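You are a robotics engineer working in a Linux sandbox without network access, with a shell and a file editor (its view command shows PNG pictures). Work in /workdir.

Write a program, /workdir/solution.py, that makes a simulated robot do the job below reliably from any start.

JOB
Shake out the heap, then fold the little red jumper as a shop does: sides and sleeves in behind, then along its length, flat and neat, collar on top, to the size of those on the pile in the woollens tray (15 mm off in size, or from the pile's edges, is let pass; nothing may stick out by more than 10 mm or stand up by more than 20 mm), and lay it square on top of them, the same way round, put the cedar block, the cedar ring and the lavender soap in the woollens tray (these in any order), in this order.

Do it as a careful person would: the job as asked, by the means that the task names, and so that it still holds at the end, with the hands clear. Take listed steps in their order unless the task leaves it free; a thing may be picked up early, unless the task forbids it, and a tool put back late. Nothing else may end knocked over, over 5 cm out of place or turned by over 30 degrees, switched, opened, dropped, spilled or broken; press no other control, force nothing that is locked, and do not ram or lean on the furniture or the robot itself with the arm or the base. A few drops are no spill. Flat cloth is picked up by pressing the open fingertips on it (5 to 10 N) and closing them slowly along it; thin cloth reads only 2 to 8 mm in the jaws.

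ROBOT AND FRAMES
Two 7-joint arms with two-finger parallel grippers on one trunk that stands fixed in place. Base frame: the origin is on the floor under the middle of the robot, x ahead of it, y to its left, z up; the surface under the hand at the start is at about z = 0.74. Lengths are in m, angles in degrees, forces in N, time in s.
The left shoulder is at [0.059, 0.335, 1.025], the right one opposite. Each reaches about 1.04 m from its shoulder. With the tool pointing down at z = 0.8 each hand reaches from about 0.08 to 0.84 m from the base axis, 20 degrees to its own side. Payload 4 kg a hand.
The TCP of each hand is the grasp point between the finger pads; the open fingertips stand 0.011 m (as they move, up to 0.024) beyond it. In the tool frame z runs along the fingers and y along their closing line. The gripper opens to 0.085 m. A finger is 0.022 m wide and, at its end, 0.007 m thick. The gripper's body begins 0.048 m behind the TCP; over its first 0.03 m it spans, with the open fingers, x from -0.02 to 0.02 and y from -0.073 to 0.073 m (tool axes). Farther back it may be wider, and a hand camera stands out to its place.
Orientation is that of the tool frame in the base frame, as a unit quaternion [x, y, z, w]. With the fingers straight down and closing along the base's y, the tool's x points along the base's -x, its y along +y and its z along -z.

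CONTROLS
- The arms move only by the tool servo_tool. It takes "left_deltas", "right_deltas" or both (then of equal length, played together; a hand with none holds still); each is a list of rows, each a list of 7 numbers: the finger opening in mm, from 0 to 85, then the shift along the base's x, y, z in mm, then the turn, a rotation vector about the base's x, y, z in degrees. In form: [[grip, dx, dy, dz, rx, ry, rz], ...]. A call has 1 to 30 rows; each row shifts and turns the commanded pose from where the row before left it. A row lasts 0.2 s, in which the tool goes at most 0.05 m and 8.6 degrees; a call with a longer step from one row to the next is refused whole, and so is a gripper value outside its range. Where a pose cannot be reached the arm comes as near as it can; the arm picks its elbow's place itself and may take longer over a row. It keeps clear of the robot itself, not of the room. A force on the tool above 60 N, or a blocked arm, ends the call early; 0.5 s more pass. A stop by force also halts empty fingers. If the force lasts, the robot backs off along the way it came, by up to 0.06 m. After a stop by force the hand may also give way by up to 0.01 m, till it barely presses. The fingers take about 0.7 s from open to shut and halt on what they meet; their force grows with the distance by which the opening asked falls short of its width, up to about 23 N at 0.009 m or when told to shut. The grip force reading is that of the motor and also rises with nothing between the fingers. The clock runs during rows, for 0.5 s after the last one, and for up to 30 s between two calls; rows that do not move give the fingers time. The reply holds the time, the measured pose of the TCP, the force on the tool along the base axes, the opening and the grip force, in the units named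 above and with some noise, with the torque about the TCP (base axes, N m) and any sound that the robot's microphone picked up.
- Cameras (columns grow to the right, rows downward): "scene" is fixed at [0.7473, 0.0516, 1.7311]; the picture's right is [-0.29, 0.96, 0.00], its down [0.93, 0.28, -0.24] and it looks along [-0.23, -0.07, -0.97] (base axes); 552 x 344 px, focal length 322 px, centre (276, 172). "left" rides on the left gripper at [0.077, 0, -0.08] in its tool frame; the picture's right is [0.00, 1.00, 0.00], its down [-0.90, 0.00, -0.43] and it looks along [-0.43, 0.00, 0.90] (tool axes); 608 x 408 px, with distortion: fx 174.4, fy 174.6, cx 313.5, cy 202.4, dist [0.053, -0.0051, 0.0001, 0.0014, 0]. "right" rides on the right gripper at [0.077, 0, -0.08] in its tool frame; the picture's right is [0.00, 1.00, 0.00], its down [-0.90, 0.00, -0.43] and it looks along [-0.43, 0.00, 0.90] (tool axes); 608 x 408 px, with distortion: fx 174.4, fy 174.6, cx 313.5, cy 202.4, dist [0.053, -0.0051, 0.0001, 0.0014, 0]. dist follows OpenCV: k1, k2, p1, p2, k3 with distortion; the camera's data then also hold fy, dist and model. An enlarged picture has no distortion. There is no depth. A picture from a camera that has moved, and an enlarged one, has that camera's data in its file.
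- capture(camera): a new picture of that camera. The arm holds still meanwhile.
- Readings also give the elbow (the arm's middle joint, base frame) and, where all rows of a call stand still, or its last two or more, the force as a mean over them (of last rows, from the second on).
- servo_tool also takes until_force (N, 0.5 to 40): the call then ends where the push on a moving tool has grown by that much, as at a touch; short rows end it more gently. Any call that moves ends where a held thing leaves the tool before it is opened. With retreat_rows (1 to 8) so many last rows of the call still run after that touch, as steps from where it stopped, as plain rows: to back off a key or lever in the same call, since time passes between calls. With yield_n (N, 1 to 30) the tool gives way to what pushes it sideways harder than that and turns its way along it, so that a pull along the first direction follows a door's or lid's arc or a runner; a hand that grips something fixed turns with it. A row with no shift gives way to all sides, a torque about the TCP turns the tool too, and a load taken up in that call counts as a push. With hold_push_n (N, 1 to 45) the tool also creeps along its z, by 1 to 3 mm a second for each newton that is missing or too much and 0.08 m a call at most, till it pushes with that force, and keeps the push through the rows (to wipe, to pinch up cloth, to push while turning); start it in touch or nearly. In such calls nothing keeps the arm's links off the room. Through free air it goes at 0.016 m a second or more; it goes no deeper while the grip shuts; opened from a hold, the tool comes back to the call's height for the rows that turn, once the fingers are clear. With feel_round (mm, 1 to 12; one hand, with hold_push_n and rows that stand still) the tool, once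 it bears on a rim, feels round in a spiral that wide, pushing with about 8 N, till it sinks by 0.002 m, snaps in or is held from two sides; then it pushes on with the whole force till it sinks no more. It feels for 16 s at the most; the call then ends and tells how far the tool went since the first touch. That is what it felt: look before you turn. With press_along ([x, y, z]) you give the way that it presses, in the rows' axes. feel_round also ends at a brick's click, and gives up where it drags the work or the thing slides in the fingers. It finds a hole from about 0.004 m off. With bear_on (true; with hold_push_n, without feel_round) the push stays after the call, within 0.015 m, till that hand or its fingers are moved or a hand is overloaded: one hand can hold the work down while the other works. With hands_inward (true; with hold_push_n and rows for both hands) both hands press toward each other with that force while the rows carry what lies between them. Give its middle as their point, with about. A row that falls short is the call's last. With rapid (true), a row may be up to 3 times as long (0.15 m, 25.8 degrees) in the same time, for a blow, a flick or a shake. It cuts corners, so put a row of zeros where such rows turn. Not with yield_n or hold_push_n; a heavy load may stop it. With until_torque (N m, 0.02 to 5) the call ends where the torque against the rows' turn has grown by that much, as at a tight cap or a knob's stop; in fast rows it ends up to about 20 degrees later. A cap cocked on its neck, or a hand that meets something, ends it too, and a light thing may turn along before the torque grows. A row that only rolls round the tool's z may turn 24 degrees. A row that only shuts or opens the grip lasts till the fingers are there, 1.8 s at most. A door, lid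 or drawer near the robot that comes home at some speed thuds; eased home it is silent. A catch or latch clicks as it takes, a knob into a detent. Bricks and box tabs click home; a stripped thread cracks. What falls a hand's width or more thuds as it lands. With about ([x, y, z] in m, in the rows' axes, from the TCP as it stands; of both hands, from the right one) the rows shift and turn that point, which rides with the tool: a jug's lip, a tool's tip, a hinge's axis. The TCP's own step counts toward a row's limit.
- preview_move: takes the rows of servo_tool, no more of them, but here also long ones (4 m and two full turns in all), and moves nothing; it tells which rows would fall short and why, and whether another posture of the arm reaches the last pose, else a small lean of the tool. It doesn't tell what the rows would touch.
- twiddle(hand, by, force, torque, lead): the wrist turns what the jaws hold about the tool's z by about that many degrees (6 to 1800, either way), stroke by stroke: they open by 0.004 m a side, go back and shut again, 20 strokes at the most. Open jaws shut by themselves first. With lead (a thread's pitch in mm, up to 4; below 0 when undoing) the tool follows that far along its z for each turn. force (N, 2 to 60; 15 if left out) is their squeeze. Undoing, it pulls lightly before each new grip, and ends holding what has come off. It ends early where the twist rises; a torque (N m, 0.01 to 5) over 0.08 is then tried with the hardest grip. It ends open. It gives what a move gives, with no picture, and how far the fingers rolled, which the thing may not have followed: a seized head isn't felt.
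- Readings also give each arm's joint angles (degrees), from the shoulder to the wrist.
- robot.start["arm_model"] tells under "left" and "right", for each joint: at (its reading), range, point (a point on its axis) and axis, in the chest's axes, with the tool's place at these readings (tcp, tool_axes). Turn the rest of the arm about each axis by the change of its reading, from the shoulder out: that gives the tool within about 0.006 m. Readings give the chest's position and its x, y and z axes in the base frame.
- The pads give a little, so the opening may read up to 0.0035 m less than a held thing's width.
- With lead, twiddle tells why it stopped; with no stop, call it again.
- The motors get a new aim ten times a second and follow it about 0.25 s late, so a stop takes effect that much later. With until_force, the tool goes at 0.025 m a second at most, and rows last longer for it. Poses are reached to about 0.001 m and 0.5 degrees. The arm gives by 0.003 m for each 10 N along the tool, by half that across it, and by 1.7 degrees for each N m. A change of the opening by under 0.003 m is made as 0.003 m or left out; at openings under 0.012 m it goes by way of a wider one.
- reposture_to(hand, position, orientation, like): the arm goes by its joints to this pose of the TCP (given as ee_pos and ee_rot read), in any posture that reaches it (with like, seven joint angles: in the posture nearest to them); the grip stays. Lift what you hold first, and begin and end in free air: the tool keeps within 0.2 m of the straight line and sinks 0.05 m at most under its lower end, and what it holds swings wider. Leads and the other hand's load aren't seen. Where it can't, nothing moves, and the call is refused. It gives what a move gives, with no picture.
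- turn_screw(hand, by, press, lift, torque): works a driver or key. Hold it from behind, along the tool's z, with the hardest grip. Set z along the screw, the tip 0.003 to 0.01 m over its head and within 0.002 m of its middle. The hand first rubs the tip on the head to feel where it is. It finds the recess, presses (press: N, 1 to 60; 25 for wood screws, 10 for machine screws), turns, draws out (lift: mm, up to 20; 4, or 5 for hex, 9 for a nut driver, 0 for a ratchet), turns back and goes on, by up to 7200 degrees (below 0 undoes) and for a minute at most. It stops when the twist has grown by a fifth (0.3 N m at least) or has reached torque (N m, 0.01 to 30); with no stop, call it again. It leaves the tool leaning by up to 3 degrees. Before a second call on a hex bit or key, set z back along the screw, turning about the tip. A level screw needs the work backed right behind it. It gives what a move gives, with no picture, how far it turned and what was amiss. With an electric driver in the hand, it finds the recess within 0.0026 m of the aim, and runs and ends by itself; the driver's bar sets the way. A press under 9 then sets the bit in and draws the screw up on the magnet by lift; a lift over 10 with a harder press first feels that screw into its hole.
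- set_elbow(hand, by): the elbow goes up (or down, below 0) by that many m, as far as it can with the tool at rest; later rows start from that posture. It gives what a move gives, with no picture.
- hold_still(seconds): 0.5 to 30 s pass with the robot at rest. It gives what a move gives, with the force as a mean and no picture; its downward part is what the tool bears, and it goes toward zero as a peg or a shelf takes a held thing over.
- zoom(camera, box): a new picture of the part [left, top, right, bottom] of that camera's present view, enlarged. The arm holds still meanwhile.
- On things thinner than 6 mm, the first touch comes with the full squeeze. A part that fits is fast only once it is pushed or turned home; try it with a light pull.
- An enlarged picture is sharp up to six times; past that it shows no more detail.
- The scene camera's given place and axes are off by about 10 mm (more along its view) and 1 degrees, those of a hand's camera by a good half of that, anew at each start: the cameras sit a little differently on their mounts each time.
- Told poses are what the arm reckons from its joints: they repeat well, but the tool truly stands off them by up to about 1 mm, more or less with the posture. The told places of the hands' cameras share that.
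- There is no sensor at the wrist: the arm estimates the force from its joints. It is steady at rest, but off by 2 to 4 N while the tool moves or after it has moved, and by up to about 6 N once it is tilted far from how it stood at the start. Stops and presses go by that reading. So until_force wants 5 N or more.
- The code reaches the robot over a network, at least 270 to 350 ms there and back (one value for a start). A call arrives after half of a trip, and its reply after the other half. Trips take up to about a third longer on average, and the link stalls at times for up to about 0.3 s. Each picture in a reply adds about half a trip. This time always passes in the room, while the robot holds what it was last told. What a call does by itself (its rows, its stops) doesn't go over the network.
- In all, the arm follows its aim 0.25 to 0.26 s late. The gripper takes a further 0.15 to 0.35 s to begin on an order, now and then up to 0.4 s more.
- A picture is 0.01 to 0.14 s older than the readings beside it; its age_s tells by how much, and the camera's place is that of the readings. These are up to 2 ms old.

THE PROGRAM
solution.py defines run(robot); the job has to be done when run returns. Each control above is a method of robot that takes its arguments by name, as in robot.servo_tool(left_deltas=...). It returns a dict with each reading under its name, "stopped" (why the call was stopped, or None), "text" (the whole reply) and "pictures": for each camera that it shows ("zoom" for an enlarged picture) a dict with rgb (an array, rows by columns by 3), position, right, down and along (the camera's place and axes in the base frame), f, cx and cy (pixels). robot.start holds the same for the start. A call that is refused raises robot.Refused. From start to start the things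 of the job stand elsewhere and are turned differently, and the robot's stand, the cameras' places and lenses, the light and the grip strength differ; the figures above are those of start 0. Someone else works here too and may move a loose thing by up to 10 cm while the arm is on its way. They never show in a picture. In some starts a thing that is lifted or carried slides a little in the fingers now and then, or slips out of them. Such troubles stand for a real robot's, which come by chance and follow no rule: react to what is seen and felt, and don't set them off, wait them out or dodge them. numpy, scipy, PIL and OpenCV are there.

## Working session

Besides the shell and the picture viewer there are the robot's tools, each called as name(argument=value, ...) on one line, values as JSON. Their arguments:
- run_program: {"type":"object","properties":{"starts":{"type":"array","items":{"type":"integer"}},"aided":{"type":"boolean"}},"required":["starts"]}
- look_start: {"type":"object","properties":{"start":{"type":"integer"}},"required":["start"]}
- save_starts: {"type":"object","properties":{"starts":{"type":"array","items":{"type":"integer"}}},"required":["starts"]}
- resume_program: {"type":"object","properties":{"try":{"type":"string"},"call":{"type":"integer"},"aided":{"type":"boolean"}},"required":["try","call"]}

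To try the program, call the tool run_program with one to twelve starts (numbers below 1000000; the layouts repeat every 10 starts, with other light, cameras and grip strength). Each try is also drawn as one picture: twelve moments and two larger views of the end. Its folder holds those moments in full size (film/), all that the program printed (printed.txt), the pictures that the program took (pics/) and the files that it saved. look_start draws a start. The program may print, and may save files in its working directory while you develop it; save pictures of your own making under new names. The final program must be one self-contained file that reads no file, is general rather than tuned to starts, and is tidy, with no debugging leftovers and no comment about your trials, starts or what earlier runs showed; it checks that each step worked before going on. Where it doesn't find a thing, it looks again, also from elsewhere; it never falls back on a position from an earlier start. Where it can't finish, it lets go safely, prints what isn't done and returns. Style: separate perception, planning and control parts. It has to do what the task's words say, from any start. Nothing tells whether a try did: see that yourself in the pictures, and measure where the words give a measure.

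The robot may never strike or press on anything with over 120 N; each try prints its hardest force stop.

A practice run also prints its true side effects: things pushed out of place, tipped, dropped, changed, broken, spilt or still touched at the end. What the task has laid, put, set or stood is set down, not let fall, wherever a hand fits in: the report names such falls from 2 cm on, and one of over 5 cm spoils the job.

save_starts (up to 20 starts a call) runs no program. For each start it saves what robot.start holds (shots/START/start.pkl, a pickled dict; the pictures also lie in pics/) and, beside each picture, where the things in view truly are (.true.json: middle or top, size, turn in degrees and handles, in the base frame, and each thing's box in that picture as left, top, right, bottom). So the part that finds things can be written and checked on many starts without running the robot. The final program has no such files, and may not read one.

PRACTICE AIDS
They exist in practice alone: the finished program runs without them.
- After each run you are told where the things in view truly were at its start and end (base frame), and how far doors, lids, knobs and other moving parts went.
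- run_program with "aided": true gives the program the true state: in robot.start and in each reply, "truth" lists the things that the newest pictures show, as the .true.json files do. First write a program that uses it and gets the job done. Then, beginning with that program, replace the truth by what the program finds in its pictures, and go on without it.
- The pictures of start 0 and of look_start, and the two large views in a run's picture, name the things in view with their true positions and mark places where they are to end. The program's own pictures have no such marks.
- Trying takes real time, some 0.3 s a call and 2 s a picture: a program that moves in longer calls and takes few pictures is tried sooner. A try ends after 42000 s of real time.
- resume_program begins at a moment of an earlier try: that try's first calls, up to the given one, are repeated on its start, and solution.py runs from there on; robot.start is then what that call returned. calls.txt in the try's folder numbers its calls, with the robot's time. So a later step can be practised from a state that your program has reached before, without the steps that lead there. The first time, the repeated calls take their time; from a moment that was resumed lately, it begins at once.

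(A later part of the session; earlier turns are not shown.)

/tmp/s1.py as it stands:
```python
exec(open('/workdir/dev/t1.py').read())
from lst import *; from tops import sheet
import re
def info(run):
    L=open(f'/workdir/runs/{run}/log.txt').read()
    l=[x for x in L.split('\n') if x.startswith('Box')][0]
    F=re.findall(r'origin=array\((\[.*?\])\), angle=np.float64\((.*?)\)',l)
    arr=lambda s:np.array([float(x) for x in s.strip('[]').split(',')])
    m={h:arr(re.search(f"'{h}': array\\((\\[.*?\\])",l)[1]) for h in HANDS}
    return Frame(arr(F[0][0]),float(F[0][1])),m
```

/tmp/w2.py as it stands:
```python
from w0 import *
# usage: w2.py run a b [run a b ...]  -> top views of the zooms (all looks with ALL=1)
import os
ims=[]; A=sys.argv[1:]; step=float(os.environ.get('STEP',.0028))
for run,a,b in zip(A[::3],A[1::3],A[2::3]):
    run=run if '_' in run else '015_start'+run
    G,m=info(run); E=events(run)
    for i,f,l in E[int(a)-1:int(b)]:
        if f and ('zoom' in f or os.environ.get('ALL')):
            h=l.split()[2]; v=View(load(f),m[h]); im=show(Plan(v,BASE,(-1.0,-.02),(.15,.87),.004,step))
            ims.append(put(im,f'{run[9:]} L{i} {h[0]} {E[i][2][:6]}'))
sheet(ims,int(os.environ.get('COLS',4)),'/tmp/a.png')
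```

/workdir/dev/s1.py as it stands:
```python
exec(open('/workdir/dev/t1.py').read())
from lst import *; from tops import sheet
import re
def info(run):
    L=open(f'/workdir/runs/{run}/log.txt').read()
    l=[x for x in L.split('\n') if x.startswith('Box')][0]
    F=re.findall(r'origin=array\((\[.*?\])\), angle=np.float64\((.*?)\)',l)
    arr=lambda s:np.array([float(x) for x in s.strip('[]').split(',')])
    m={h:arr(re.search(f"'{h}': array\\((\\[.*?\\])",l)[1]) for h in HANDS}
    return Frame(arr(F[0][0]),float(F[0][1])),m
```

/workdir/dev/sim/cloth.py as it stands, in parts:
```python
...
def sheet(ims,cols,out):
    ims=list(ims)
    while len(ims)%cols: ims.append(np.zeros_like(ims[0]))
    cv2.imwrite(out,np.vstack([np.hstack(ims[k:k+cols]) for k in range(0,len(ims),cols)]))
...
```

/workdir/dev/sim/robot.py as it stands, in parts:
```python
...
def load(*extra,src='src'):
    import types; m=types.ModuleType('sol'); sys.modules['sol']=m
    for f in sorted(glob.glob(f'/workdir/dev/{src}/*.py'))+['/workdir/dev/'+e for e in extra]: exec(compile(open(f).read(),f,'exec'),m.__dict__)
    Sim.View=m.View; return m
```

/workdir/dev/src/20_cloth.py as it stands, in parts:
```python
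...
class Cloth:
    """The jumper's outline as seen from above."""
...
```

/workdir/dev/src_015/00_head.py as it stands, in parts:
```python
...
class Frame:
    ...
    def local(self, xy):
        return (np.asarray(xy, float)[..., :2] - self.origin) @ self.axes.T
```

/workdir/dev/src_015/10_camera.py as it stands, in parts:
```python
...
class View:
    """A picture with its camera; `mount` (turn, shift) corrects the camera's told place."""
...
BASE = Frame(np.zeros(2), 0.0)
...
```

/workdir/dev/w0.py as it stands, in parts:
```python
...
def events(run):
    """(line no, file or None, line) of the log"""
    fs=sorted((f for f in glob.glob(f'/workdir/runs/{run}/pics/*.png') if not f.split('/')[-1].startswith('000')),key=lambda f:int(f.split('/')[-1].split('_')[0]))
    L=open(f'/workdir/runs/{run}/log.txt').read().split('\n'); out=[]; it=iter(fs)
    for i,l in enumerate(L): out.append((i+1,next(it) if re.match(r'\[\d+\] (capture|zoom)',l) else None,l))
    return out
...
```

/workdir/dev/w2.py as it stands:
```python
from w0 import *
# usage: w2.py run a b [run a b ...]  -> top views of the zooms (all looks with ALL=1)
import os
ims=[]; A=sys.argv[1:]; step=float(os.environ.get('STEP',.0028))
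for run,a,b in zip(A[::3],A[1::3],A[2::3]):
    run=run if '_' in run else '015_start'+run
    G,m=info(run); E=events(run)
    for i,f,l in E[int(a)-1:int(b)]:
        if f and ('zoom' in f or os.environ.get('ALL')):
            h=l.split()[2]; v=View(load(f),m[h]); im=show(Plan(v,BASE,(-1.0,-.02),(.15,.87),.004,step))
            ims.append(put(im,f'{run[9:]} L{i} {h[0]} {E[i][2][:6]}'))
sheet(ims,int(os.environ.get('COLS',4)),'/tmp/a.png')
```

View /tmp/a.png

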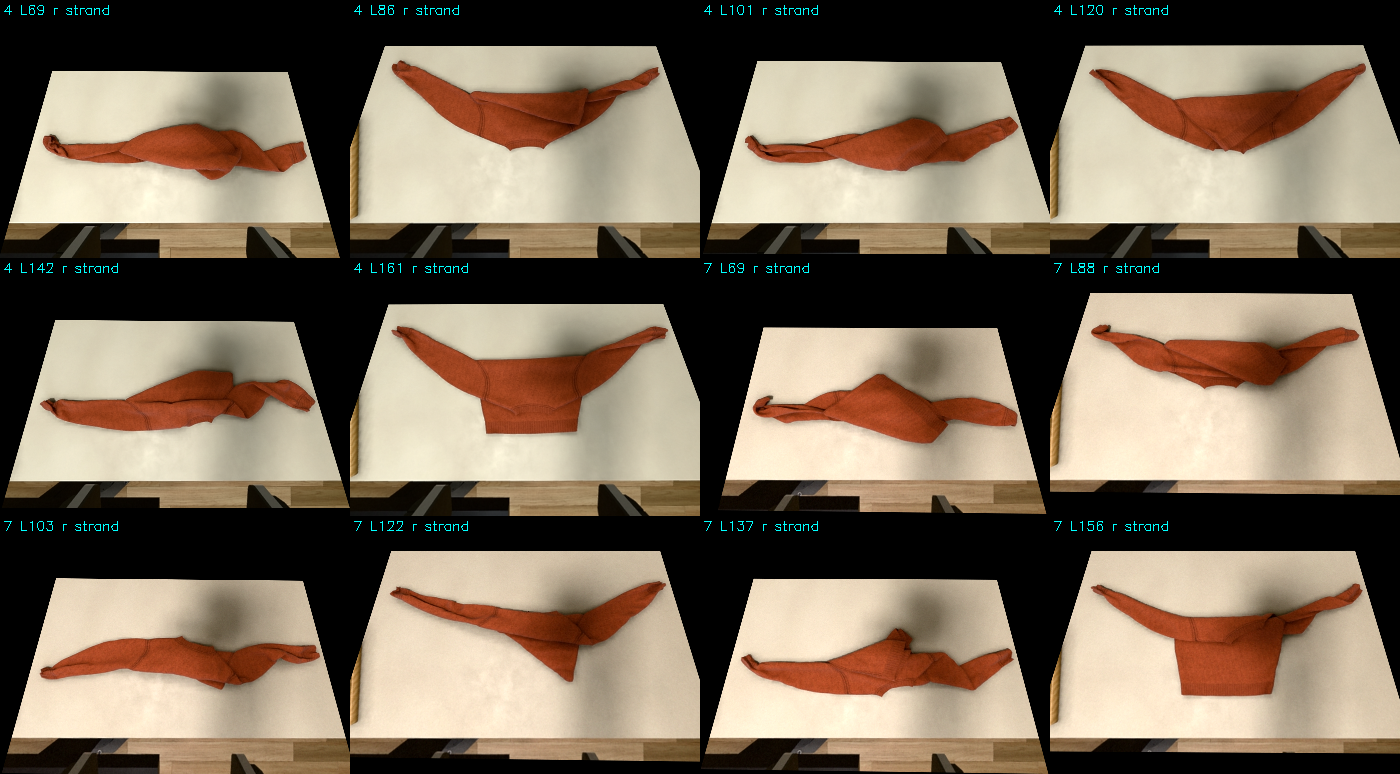

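```bash
cd /tmp; args=""; for R in 016_start100 016_start107 015_start7; do for n in $(grep -nE "^body" /workdir/runs/$R/log.txt | head -4 | cut -d: -f1); do args="$args $R $((n-1)) $n"; done; grep -E "^body" /workdir/runs/$R/log.txt | head -4 | cut -c1-200; done; COLS=4 python3 w2.py $args
```

```text
body Frame(origin=array([ 0.308, -0.316]), angle=np.float64(-8.53903083547865)) [0.003 0.349] -9.0 False True False
body Frame(origin=array([ 0.692, -0.386]), angle=np.float64(-180.40367036851012)) [-0.     0.343] -182.7 False False False
body Frame(origin=array([ 0.303, -0.325]), angle=np.float64(-7.359944067911312)) [0.001 0.355] -7.0 False True False
body Frame(origin=array([ 0.7 , -0.39]), angle=np.float64(-182.26922656465734)) [-0.002  0.351] -181.4 True True False
body Frame(origin=array([ 0.24 , -0.357]), angle=np.float64(-14.707359910857726)) [0.007 0.308] -9.9 True False True
body Frame(origin=array([ 0.317, -0.327]), angle=np.float64(-19.398087865105904)) [0.061 0.287] -7.4 False False False
body Frame(origin=array([ 0.677, -0.391]), angle=np.float64(188.46137424679813)) [0.013 0.28 ] 192.3 False False True
body Frame(origin=array([ 0.298, -0.323]), angle=np.float64(-8.464386095074957)) [-0.008  0.357] -9.4 True True True
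body Frame(origin=array([ 0.298, -0.323]), angle=np.float64(-8.538610426402585)) [-0.008  0.357] -9.2 True True True
body Frame(origin=array([ 0.299, -0.323]), angle=np.float64(-8.435923815919105)) [-0.008  0.356] -9.3 True True True
body Frame(origin=array([ 0.283, -0.3  ]), angle=np.float64(-8.899227367206853)) [-0.012  0.356] -10.9 False False True
```

View /tmp/a.png

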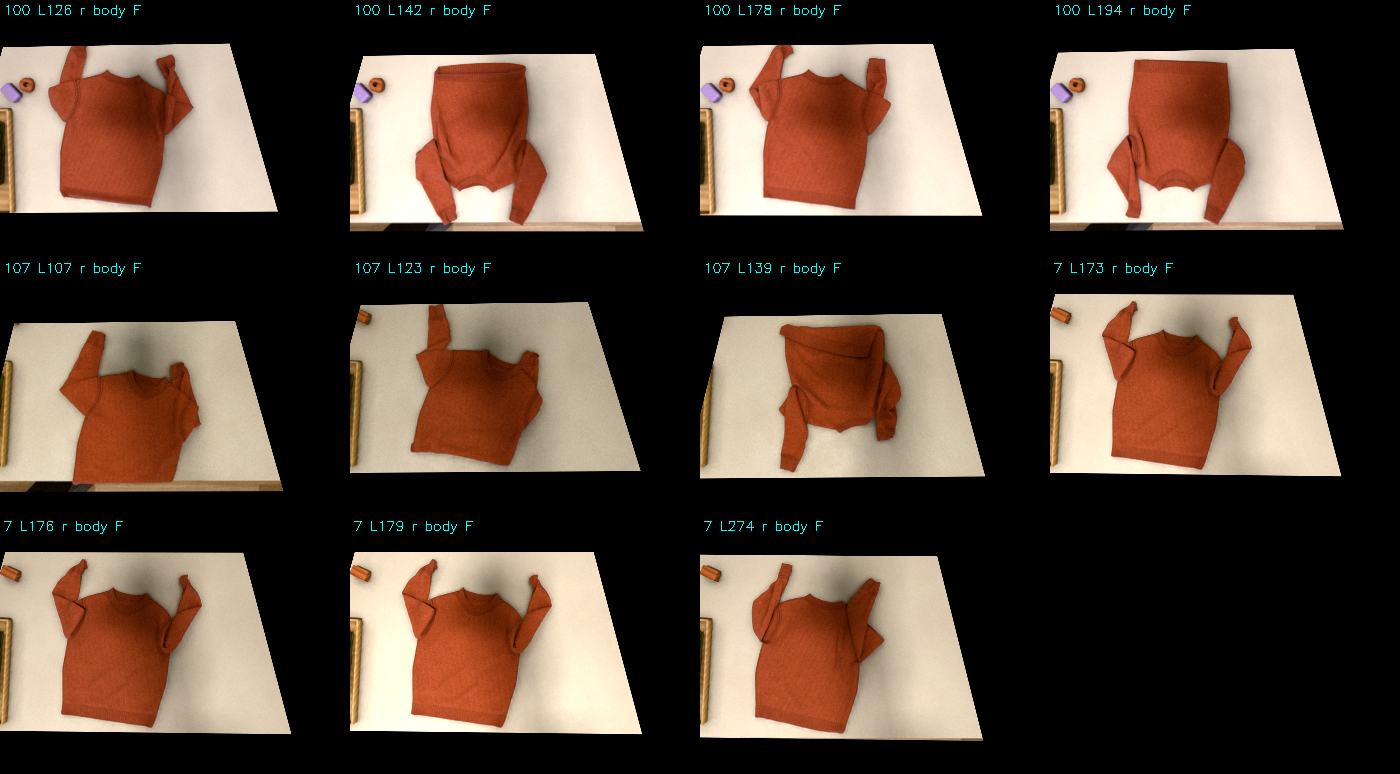

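```bash
cd /tmp; cat w7.py; grep -n -B4 DIFFERS /workdir/runs/016_start10[023]/log.txt | cut -c1-150 | head -40
```

```text
from w0 import *
import pickle
out=[]
for k in map(int,sys.argv[1:]):
    run=f'015_start{k}'; G,m=info(run); E=events(run); z=None; kind=''; pos={}
    for j,(i,f,l) in enumerate(E):
        if f and 'zoom' in f and l.split()[2]=='right': z=f; kind=E[j+1][2][:5]; h=.01 if kind=='strip' else .004; C=None; n=0
        mm=re.findall(r'([LR])(\[[-\d.,]+\]) w',l)
        if mm and 'servo' in l:
            n=n+1 if z else 9; pos={{'L':'left','R':'right'}[a]:arr(b) for a,b in mm}
        if 'repos' in l: n=9
        if f and 'capture' in l and z and n in(1,2):
            hand=l.split()[2]
            if hand in pos and pos[hand][2]<.88 and pos[hand][1]<-.1:
                C=C or Cloth(View(load(z),m['right']),h); v=View(load(f),m[hand]); O=Cloth(v,h)
                ax=np.array(v.axes)@[0,.43,0]; 
                t=v.axes@np.array([0,-.43,.903]); xy=(pos[hand]+t*(0.744-pos[hand][2])/t[2])[:2]
                out.append((k,i,hand,kind,xy,C.mask,C.plan.seen,O.mask,O.plan.seen,np.clip(O.plan.rgb,0,255).astype(np.uint8)))
                a=out[-1]; c=np.round((BASE.local(xy)-C.plan.corner)/C.plan.step).astype(int); sl=(slice(max(0,c[1]-70),c[1]+70),slice(c[0]-70,c[0]+70))
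                out[-1]=a[:5]+tuple(x[sl].copy() for x in a[5:])
pickle.dump(out,open(f'/tmp/hov{sys.argv[1]}.pkl','wb')); print(len(out))
/workdir/runs/016_start100/log.txt-92-[82] capture right T [[0.676,-0.84,0.741],[0.676,-0.167,0.756],[0.537,-0.387,0.741],[0.547,-0.705,0.744]] [0.499
/workdir/runs/016_start100/log.txt-93-[83] zoom right
/workdir/runs/016_start100/log.txt-94-[84] servo n8r 12s t=201.4 L[0.456,-0.435,0.862] w31.4 F[1.3,-2.1,0.1] q[53,69,-17,36,-1,44,30] R[0.478,-0.67,0.
/workdir/runs/016_start100/log.txt-95-[85] capture left T [[0.676,-0.84,0.741],[0.676,-0.167,0.756],[0.537,-0.387,0.741],[0.547,-0.705,0.744]] [0.499,
/workdir/runs/016_start100/log.txt:96:DIFFERS [ 0.457 -0.448]
--
/workdir/runs/016_start100/log.txt-102-[91] capture right T [[0.676,-0.84,0.741],[0.676,-0.167,0.756],[0.537,-0.387,0.741],[0.547,-0.705,0.744]] [0.49
/workdir/runs/016_start100/log.txt-103-[92] zoom right
/workdir/runs/016_start100/log.txt-104-[93] servo n8r 12s t=222.8 L[0.456,-0.435,0.861] w32.6 F[0.8,-2.5,-2.3] q[52,70,-21,34,2,46,30] R[0.478,-0.668,
/workdir/runs/016_start100/log.txt-105-[94] capture left T [[0.676,-0.84,0.741],[0.676,-0.167,0.756],[0.537,-0.387,0.741],[0.547,-0.705,0.744]] [0.499
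/workdir/runs/016_start100/log.txt:106:DIFFERS [ 0.457 -0.448]
--
/workdir/runs/016_start100/log.txt-112-[100] capture right T [[0.676,-0.84,0.741],[0.676,-0.167,0.756],[0.537,-0.387,0.741],[0.547,-0.705,0.744]] [0.4
/workdir/runs/016_start100/log.txt-113-[101] zoom right
/workdir/runs/016_start100/log.txt-114-[102] servo n8r 12s t=244.6 L[0.458,-0.434,0.863] w31.4 F[1.5,-1.5,-0.7] q[51,70,-24,35,6,45,29] R[0.478,-0.669
/workdir/runs/016_start100/log.txt-115-[103] capture left T [[0.676,-0.84,0.741],[0.676,-0.167,0.756],[0.537,-0.387,0.741],[0.547,-0.705,0.744]] [0.49
/workdir/runs/016_start100/log.txt:116:DIFFERS [ 0.459 -0.447]
--
/workdir/runs/016_start100/log.txt-144-[129] capture right T [[0.258,-0.469,0.752],[0.261,-0.32,0.744],[0.413,-0.231,0.741],[0.399,-0.528,0.741]] [0.3
/workdir/runs/016_start100/log.txt-145-[130] zoom right
/workdir/runs/016_start100/log.txt-146-[131] servo n7r 9s t=316.4 L[0.675,-0.272,0.862] w31.4 F[1.7,-1.7,-1.2] q[30,70,-24,36,-5,44,46] R[0.68,-0.501,
/workdir/runs/016_start100/log.txt-147-[132] capture left T [[0.258,-0.469,0.752],[0.261,-0.32,0.744],[0.413,-0.231,0.741],[0.399,-0.528,0.741]] [0.35
/workdir/runs/016_start100/log.txt:148:DIFFERS [ 0.679 -0.285]
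--
/workdir/runs/016_start100/log.txt-154-[138] capture right T [[0.258,-0.469,0.752],[0.261,-0.32,0.744],[0.413,-0.231,0.741],[0.399,-0.528,0.741]] [0.3
/workdir/runs/016_start100/log.txt-155-[139] zoom right
/workdir/runs/016_start100/log.txt-156-[140] servo n7r 10s t=338.4 L[0.675,-0.272,0.861] w31.8 F[1.0,-1.7,-2.2] q[30,71,-25,34,-3,46,44] R[0.68,-0.502
/workdir/runs/016_start100/log.txt-157-[141] capture left T [[0.258,-0.469,0.752],[0.261,-0.32,0.744],[0.413,-0.231,0.741],[0.399,-0.528,0.741]] [0.35
/workdir/runs/016_start100/log.txt:158:DIFFERS [ 0.679 -0.285]
--
/workdir/runs/016_start100/log.txt-164-[147] capture right T [[0.258,-0.469,0.752],[0.261,-0.32,0.744],[0.413,-0.231,0.741],[0.399,-0.528,0.741]] [0.3
/workdir/runs/016_start100/log.txt-165-[148] zoom right
/workdir/runs/016_start100/log.txt-166-[149] servo n7r 8s t=359.0 L[0.675,-0.272,0.862] w31.8 F[2.1,-1.2,-0.4] q[29,71,-27,35,-2,45,45] R[0.679,-0.5,0
/workdir/runs/016_start100/log.txt-167-[150] capture left T [[0.258,-0.469,0.752],[0.261,-0.32,0.744],[0.413,-0.231,0.741],[0.399,-0.528,0.741]] [0.35
/workdir/runs/016_start100/log.txt:168:DIFFERS [ 0.679 -0.285]
--
/workdir/runs/016_start102/log.txt-79-[70] capture right T [[0.681,-0.154,0.742],[0.677,-0.813,0.742],[0.569,-0.678,0.743],[0.541,-0.364,0.742]] [0.51
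/workdir/runs/016_start102/log.txt-80-[71] zoom right
/workdir/runs/016_start102/log.txt-81-[72] servo n8r 11s t=183.8 L[0.462,-0.4,0.862] w31.6 F[0.0,-0.9,-0.3] q[50,67,-19,37,0,50,35] R[0.469,-0.638,0.8
/workdir/runs/016_start102/log.txt-82-[73] capture left T [[0.681,-0.154,0.742],[0.677,-0.813,0.742],[0.569,-0.678,0.743],[0.541,-0.364,0.742]] [0.515
```

```bash
cd /tmp; cat > d1.py <<'E'
from w0 import *
ims=[]
for run,zl,cl,xy in (('016_start100',93,95,[.457,-.448]),('016_start100',145,147,[.679,-.285]),('016_start102',80,82,[.465,-.413])):
    G,m=info(run); E=events(run)
    C=Cloth(View(load(E[zl-1][1]),m['right']),.004); v=View(load(E[cl-1][1]),m['left']); O=Cloth(v,.004)
    c=np.round((BASE.local(np.array(xy))-C.plan.corner)/C.plan.step).astype(int); sl=(slice(c[1]-60,c[1]+60),slice(c[0]-60,c[0]+60))
    for im in (C.plan.rgb,O.plan.rgb,np.dstack([255*(C.red&~O.red),255*(O.red&~C.red),80*O.plan.seen])):
        a=cv2.resize(np.clip(im[sl][::-1,::-1,::-1]*1.3,0,255).astype(np.uint8),None,fx=3,fy=3); cv2.circle(a,(180,180),100,(0,255,255)); ims.append(a)
    ims.append(cv2.resize(cv2.imread(E[cl-1][1]),(360,360)))
sheet(ims,4,'/tmp/a.png')
E
python3 d1.py
```

```text
(no output)
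```

View /tmp/a.png

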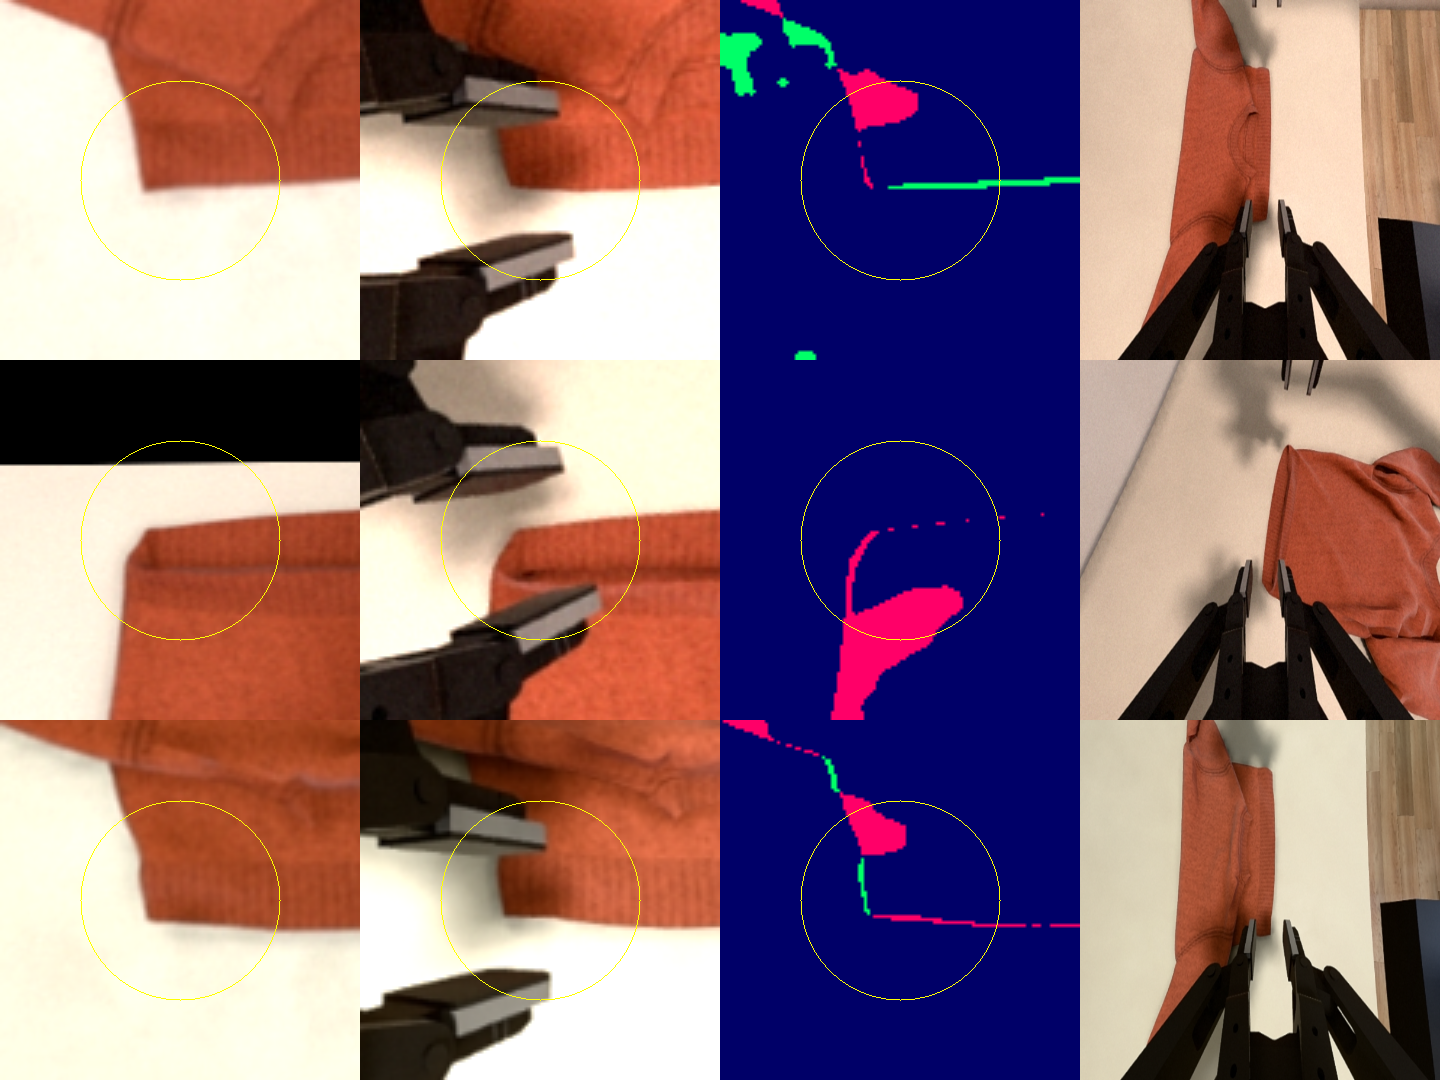

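```bash
cd /workdir/dev; cat src/10_camera.py; cat devwrap.py build.sh sub.py; sed -n 1,200p mock.py
```

```text
# -------------------------------------------------------------- perception

class View:
    """A picture with its camera; `mount` (turn, shift) corrects the camera's told place."""

    def __init__(self, picture, mount=np.zeros(6)):
        self.picture = picture
        self.rgb = picture["rgb"]
        told = np.array([picture["right"], picture["down"], picture["along"]]).T
        self.axes = told @ Rotation.from_rotvec(mount[:3]).as_matrix()
        self.position = picture["position"] + told @ mount[3:]
        self.focal = np.array([picture["f"], picture.get("fy", picture["f"])])
        self.centre = np.array([picture["cx"], picture["cy"]]) - 0.5
        self.dist = np.array(picture.get("dist", np.zeros(5)), float)

    def project(self, points):
        p = (np.atleast_2d(points) - self.position) @ self.axes
        x, y = (p[:, :2] / np.maximum(p[:, 2:], 1e-3)).T
        k1, k2, p1, p2, k3 = self.dist
        r2 = np.minimum(x * x + y * y, 6.0)
        gain = 1 + r2 * (k1 + r2 * (k2 + r2 * k3))
        bent = np.c_[x * gain + 2 * p1 * x * y + p2 * (r2 + 2 * x * x),
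                     y * gain + 2 * p2 * x * y + p1 * (r2 + 2 * y * y)]
        return bent * self.focal + self.centre

    def rays(self, pixels):
        flat = ((np.asarray(pixels, float) - self.centre) / self.focal).reshape(-1, 1, 2)
        xy = cv2.undistortPoints(flat, np.eye(3), self.dist).reshape(-1, 2)
        return np.c_[xy, np.ones(len(xy))] @ self.axes.T

    def on_plane(self, pixels, height):
        rays = self.rays(pixels)
        along = (TABLE + height - self.position[2]) / np.minimum(rays[:, 2:], -1e-3)
        return (self.position + rays * along)[:, :2]

    def box(self, points):
        """The part of the picture that holds these points."""
        pixels = self.project(points)
        size = np.array(self.rgb.shape[1::-1])
        low = np.clip(pixels.min(0), 0, size - 20)
        high = np.clip(pixels.max(0), low + 20, size)
        return [int(v) for v in (*low, *high)]


class Plan:
    """A view redrawn as seen from straight above: rows run along v, columns along u."""

    def __init__(self, view, frame, u_range, v_range, height, step=0.001):
        self.view, self.frame, self.step, self.height = view, frame, step, height
        self.corner = np.array([u_range[0], v_range[0]])
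        self.uv = np.stack(np.meshgrid(np.arange(*u_range, step), np.arange(*v_range, step)), -1)
        self.rgb, self.seen = self.redrawn(view, height)

    def redrawn(self, view, height):
        """The colours that a view gives the cells if they lie at that height, and which of them it sees."""
        xy = self.frame.world(self.uv.reshape(-1, 2))
        pixels = view.project(np.c_[xy, np.full(len(xy), TABLE + height)]).reshape(self.uv.shape).astype(np.float32)
        seen = np.all((pixels >= 0) & (pixels <= np.array(view.rgb.shape[1::-1]) - 1), axis=-1)
        return cv2.remap(view.rgb.astype(np.float32), pixels, None, cv2.INTER_LINEAR), seen

    def world(self, cells):
        """Table points of cells given as (column, row)."""
        return self.frame.world(self.corner + np.asarray(cells, float) * self.step)

    def points(self, mask):
        return self.frame.world(self.uv[mask])

    def sample(self, layer, xy):
        cells = (self.frame.local(xy) - self.corner) / self.step
        return ndimage.map_coordinates(layer.astype(np.float32), [cells[..., 1], cells[..., 0]], order=1)


BASE = Frame(np.zeros(2), 0.0)


def disc(radius):
    return cv2.getStructuringElement(cv2.MORPH_ELLIPSE, (2 * int(radius) + 1,) * 2)


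def opened(mask, radius):
    return cv2.morphologyEx(mask.astype(np.uint8), cv2.MORPH_OPEN, disc(radius)) > 0


def closed(mask, radius):
    return cv2.morphologyEx(mask.astype(np.uint8), cv2.MORPH_CLOSE, disc(radius)) > 0


def grown(mask, radius):
    return cv2.dilate(mask.astype(np.uint8), disc(radius)) > 0


def largest(mask):
    count, labels, stats, _ = cv2.connectedComponentsWithStats(mask.astype(np.uint8))
    return labels == 1 + np.argmax(stats[1:, cv2.CC_STAT_AREA]) if count > 1 else mask

# ---- development wrapper
import time as _time, builtins as _b, traceback as _tb
_LOG=open('log.txt','w')
np.set_printoptions(precision=3, suppress=True, linewidth=200)
def print(*a,**k): _b.print(*a,file=_LOG,flush=True)
class _Proxy:
    def __init__(s,r): s._r=r; s.start=r.start; s.Refused=r.Refused; s.n=0; s.truth={}; s._t(r.start); s.t0=_time.time()
    def _t(s,o):
        T=o.get('truth')
        if T:
            for t in (T['things'] if isinstance(T,dict) else T):
                if t['name'] not in s.truth or 'folded' not in t['name'] or t['centre'][2]>0.77: s.truth[t['name']]=t
    def __getattr__(s,name):
        def f(**kw):
            t=_time.time(); o=getattr(s._r,name)(**kw); s.n+=1; s._t(o)
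            if name in('capture','zoom'):
                j=s.truth.get('little red jumper') if o.get('truth') else None
                print(f"[{s.n}] {name} {kw['camera']}", *( ['T',str(j['own_corners']).replace(' ',''),j['neck'],j['lies_open'],j['top_z']] if j and name=='capture' else []))
            elif name=='preview_move': print(f"[{s.n}] preview",o['text'])
            else:
                n=len(kw.get('left_deltas') or kw.get('right_deltas') or [])
                hs=[h for h in HANDS if h+'_deltas' in kw or kw.get('hand')==h] or HANDS
                print(f"[{s.n}] {name[:5]} n{n}{'r' if kw.get('rapid') else ''} {_time.time()-t:.0f}s t={o['time_s']}",*[f"{h[0].upper()}{np.round(o[h+'_ee_pos'],3).tolist()} w{1000*o[h+'_width']:.1f} F{o[h+'_wrist_force']} q{np.round(o[h+'_joint angles']).astype(int).tolist()}".replace(', ',',') for h in hs])
                extra=[l for l in o['text'].split('\n') if l and not l.startswith(('time_s','left_','right_','chest','right joints allow','left joints allow','truth'))]
                if extra: print('     text:',' | '.join(extra)[:300])
            return o
        return f
_run=run
_play0=Arms._play
def _play1(s,poses,touching,options):
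    e=_play0(s,poses,touching,options)
    if e=='fell short': print('     SHORT',{h:(a.pos,round(norm(s._stride(a,Aim(*s.measured(h)))[1]),1)) for h,a in poses[-1].items()})
    return e
Arms._play=_play1
def run(robot):
    p=_Proxy(robot)
    try: _run(p)
    except Exception: print(_tb.format_exc()); _b.print('EXC',_tb.format_exc().strip().split('\n')[-1])
    print('real',round(_time.time()-p.t0))
#!/bin/bash
# usage: build.sh [experiment.py]   (with the development wrapper);  build.sh final
cd /workdir/dev
if [ "$1" = final ]; then cat src/*.py > ../solution.py; else cat src/*.py var.py $1 devwrap.py > ../solution.py; fi
def sub(p,*pairs):
    p='/workdir/dev/'+p; s=open(p).read()
    for a,b in pairs:
        assert s.count(a)==1,(p,a,s.count(a)); s=s.replace(a,b)
    open(p,'w').write(s)
import sys,os,pickle,numpy as np,cv2,importlib.util
sys.path.insert(0,'/workdir/dev')
from kin import Kin
from scipy.spatial.transform import Rotation as Rot
class Mock:
    class Refused(Exception): pass
    def __init__(s,n=0):
        s.start=pickle.load(open(f'/workdir/shots/{n}/start.pkl','rb'))
        s.K={h:Kin(s.start['arm_model'][h]) for h in('left','right')}; s.q={h:s.K[h].at.copy() for h in s.K}; s.g={h:85 for h in s.K}; s.t=0; s.awake=0
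    def pose(s,h): x,R,_,_=s.K[h].fk(s.q[h]); return x,Rot.from_matrix(R)
    def out(s,**k):
        o={'stopped':None,'text':'','time_s':round(s.t,1),'pictures':{}}
        for h in s.K:
            p,r=s.pose(h); o.update({h+'_ee_pos':p.round(4).tolist(),h+'_ee_rot':r.as_quat().tolist(),h+'_width':max(s.g[h]+(10 if 12<s.g[h]<39 else 0),5)/1000,h+'_wrist_force':[0,0,0],h+'_joint angles':np.degrees(s.q[h]).round().tolist()})
        o.update(k); return o
    def reposture_to(s,hand,position,orientation,like=None):
        q=L=np.radians(like)
        for _ in range(8): q,e=s.K[hand].ik(np.array(position),Rot.from_quat(orientation),q+0.3*(L-q))
        s.q[hand]=q; assert e<2e-3,e; s.t+=3; return s.out()
    def hold_still(s,seconds): s.t+=seconds; return s.out()
    def servo_tool(s,rapid=False,**kw):
        held=min(s.g.values())==0
        for h in s.K:
            rows=kw.get(h+'_deltas')
            if not rows: continue
            assert len(rows)<=30; p,r=s.pose(h); n=len(rows)
            for w in rows:
                k=3 if rapid else 1
                assert np.linalg.norm(w[1:4])<=50*k and np.linalg.norm(w[4:])<=8.6*k and 0<=w[0]<=85,w
                p=p+np.array(w[1:4])/1000; r=Rot.from_rotvec(w[4:],degrees=True)*r; s.g[h]=w[0]
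                s.q[h],e=s.K[h].ik(p,r,s.q[h])
                if e>3e-3: print('unreach',h,p.round(3),round(e,3),np.degrees(s.q[h]).round())
        s.t+=0.85+0.2*n
        if held or min(s.g.values())==0: s.awake+=0.85+0.2*n
        return s.out()
    def cam(s,c):
        cam=dict(s.start['pictures'][c])
        if c!='scene':
            p,r=s.pose(c); cam.update(position=p+r.apply([.077,0,-.08]),right=r.apply([0,1,0]),down=r.apply([-.903,0,-.43]),along=r.apply([-.43,0,.903]))
        cam['rgb']=np.full_like(cam['rgb'],150); return cam
    def truth(s): return [{'name':'little red jumper','own_corners':[],'neck':0,'lies_open':1,'top_z':.75}]
    def capture(s,camera): s.t+=.5; return s.out(pictures={camera:s.cam(camera)},truth=s.truth())
    def zoom(s,camera,box): s.t+=.5; return s.out(pictures={'zoom':s.cam('scene')},truth=s.truth())
if __name__=='__main__':
    os.chdir('/tmp'); sp=importlib.util.spec_from_file_location('sol','/workdir/solution.py'); sol=importlib.util.module_from_spec(sp); sys.modules['sol']=sol; sp.loader.exec_module(sol)
    sol.find_tray=lambda v:sol.Box(sol.Frame(np.array([.42,.05]),2),np.array([.27,.29]))
    sol.find_pile=lambda v,t:sol.Box(sol.Frame(np.array([.44,.02]),2),np.array([.177,.182]))
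    TH={'cedar block':([.666,.179],30),'cedar ring':([.747,-.148],0),'lavender soap':([.717,-.227],100)}
    sol.find_things=lambda v,**k:[sol.Thing(n,np.array(xy),a,v.project(sol.above(xy,.0095))[0],v) for n,(xy,a) in TH.items()]
    sol.calibrate=lambda s:{}
    sol.things_in_tray=lambda v,t:[x for x in sol.find_things(v) if t.contains(x.xy)]
    pk,sd=sol.Job.pick,sol.Job.set_down
    def pick(s,h,t): s.cur=t.name; return pk(s,h,t)
    def set_down(s,p,f,*a): TH[s.cur]=(p.xy,65); return sd(s,p,f,*a)
    sol.Job.pick,sol.Job.set_down=pick,set_down
    m=Mock(int(sys.argv[1]) if len(sys.argv)>1 else 0); sol.run(m); print('awake',m.awake,'t',m.t)
    if len(sys.argv)<3: print(open('log.txt').read())
```

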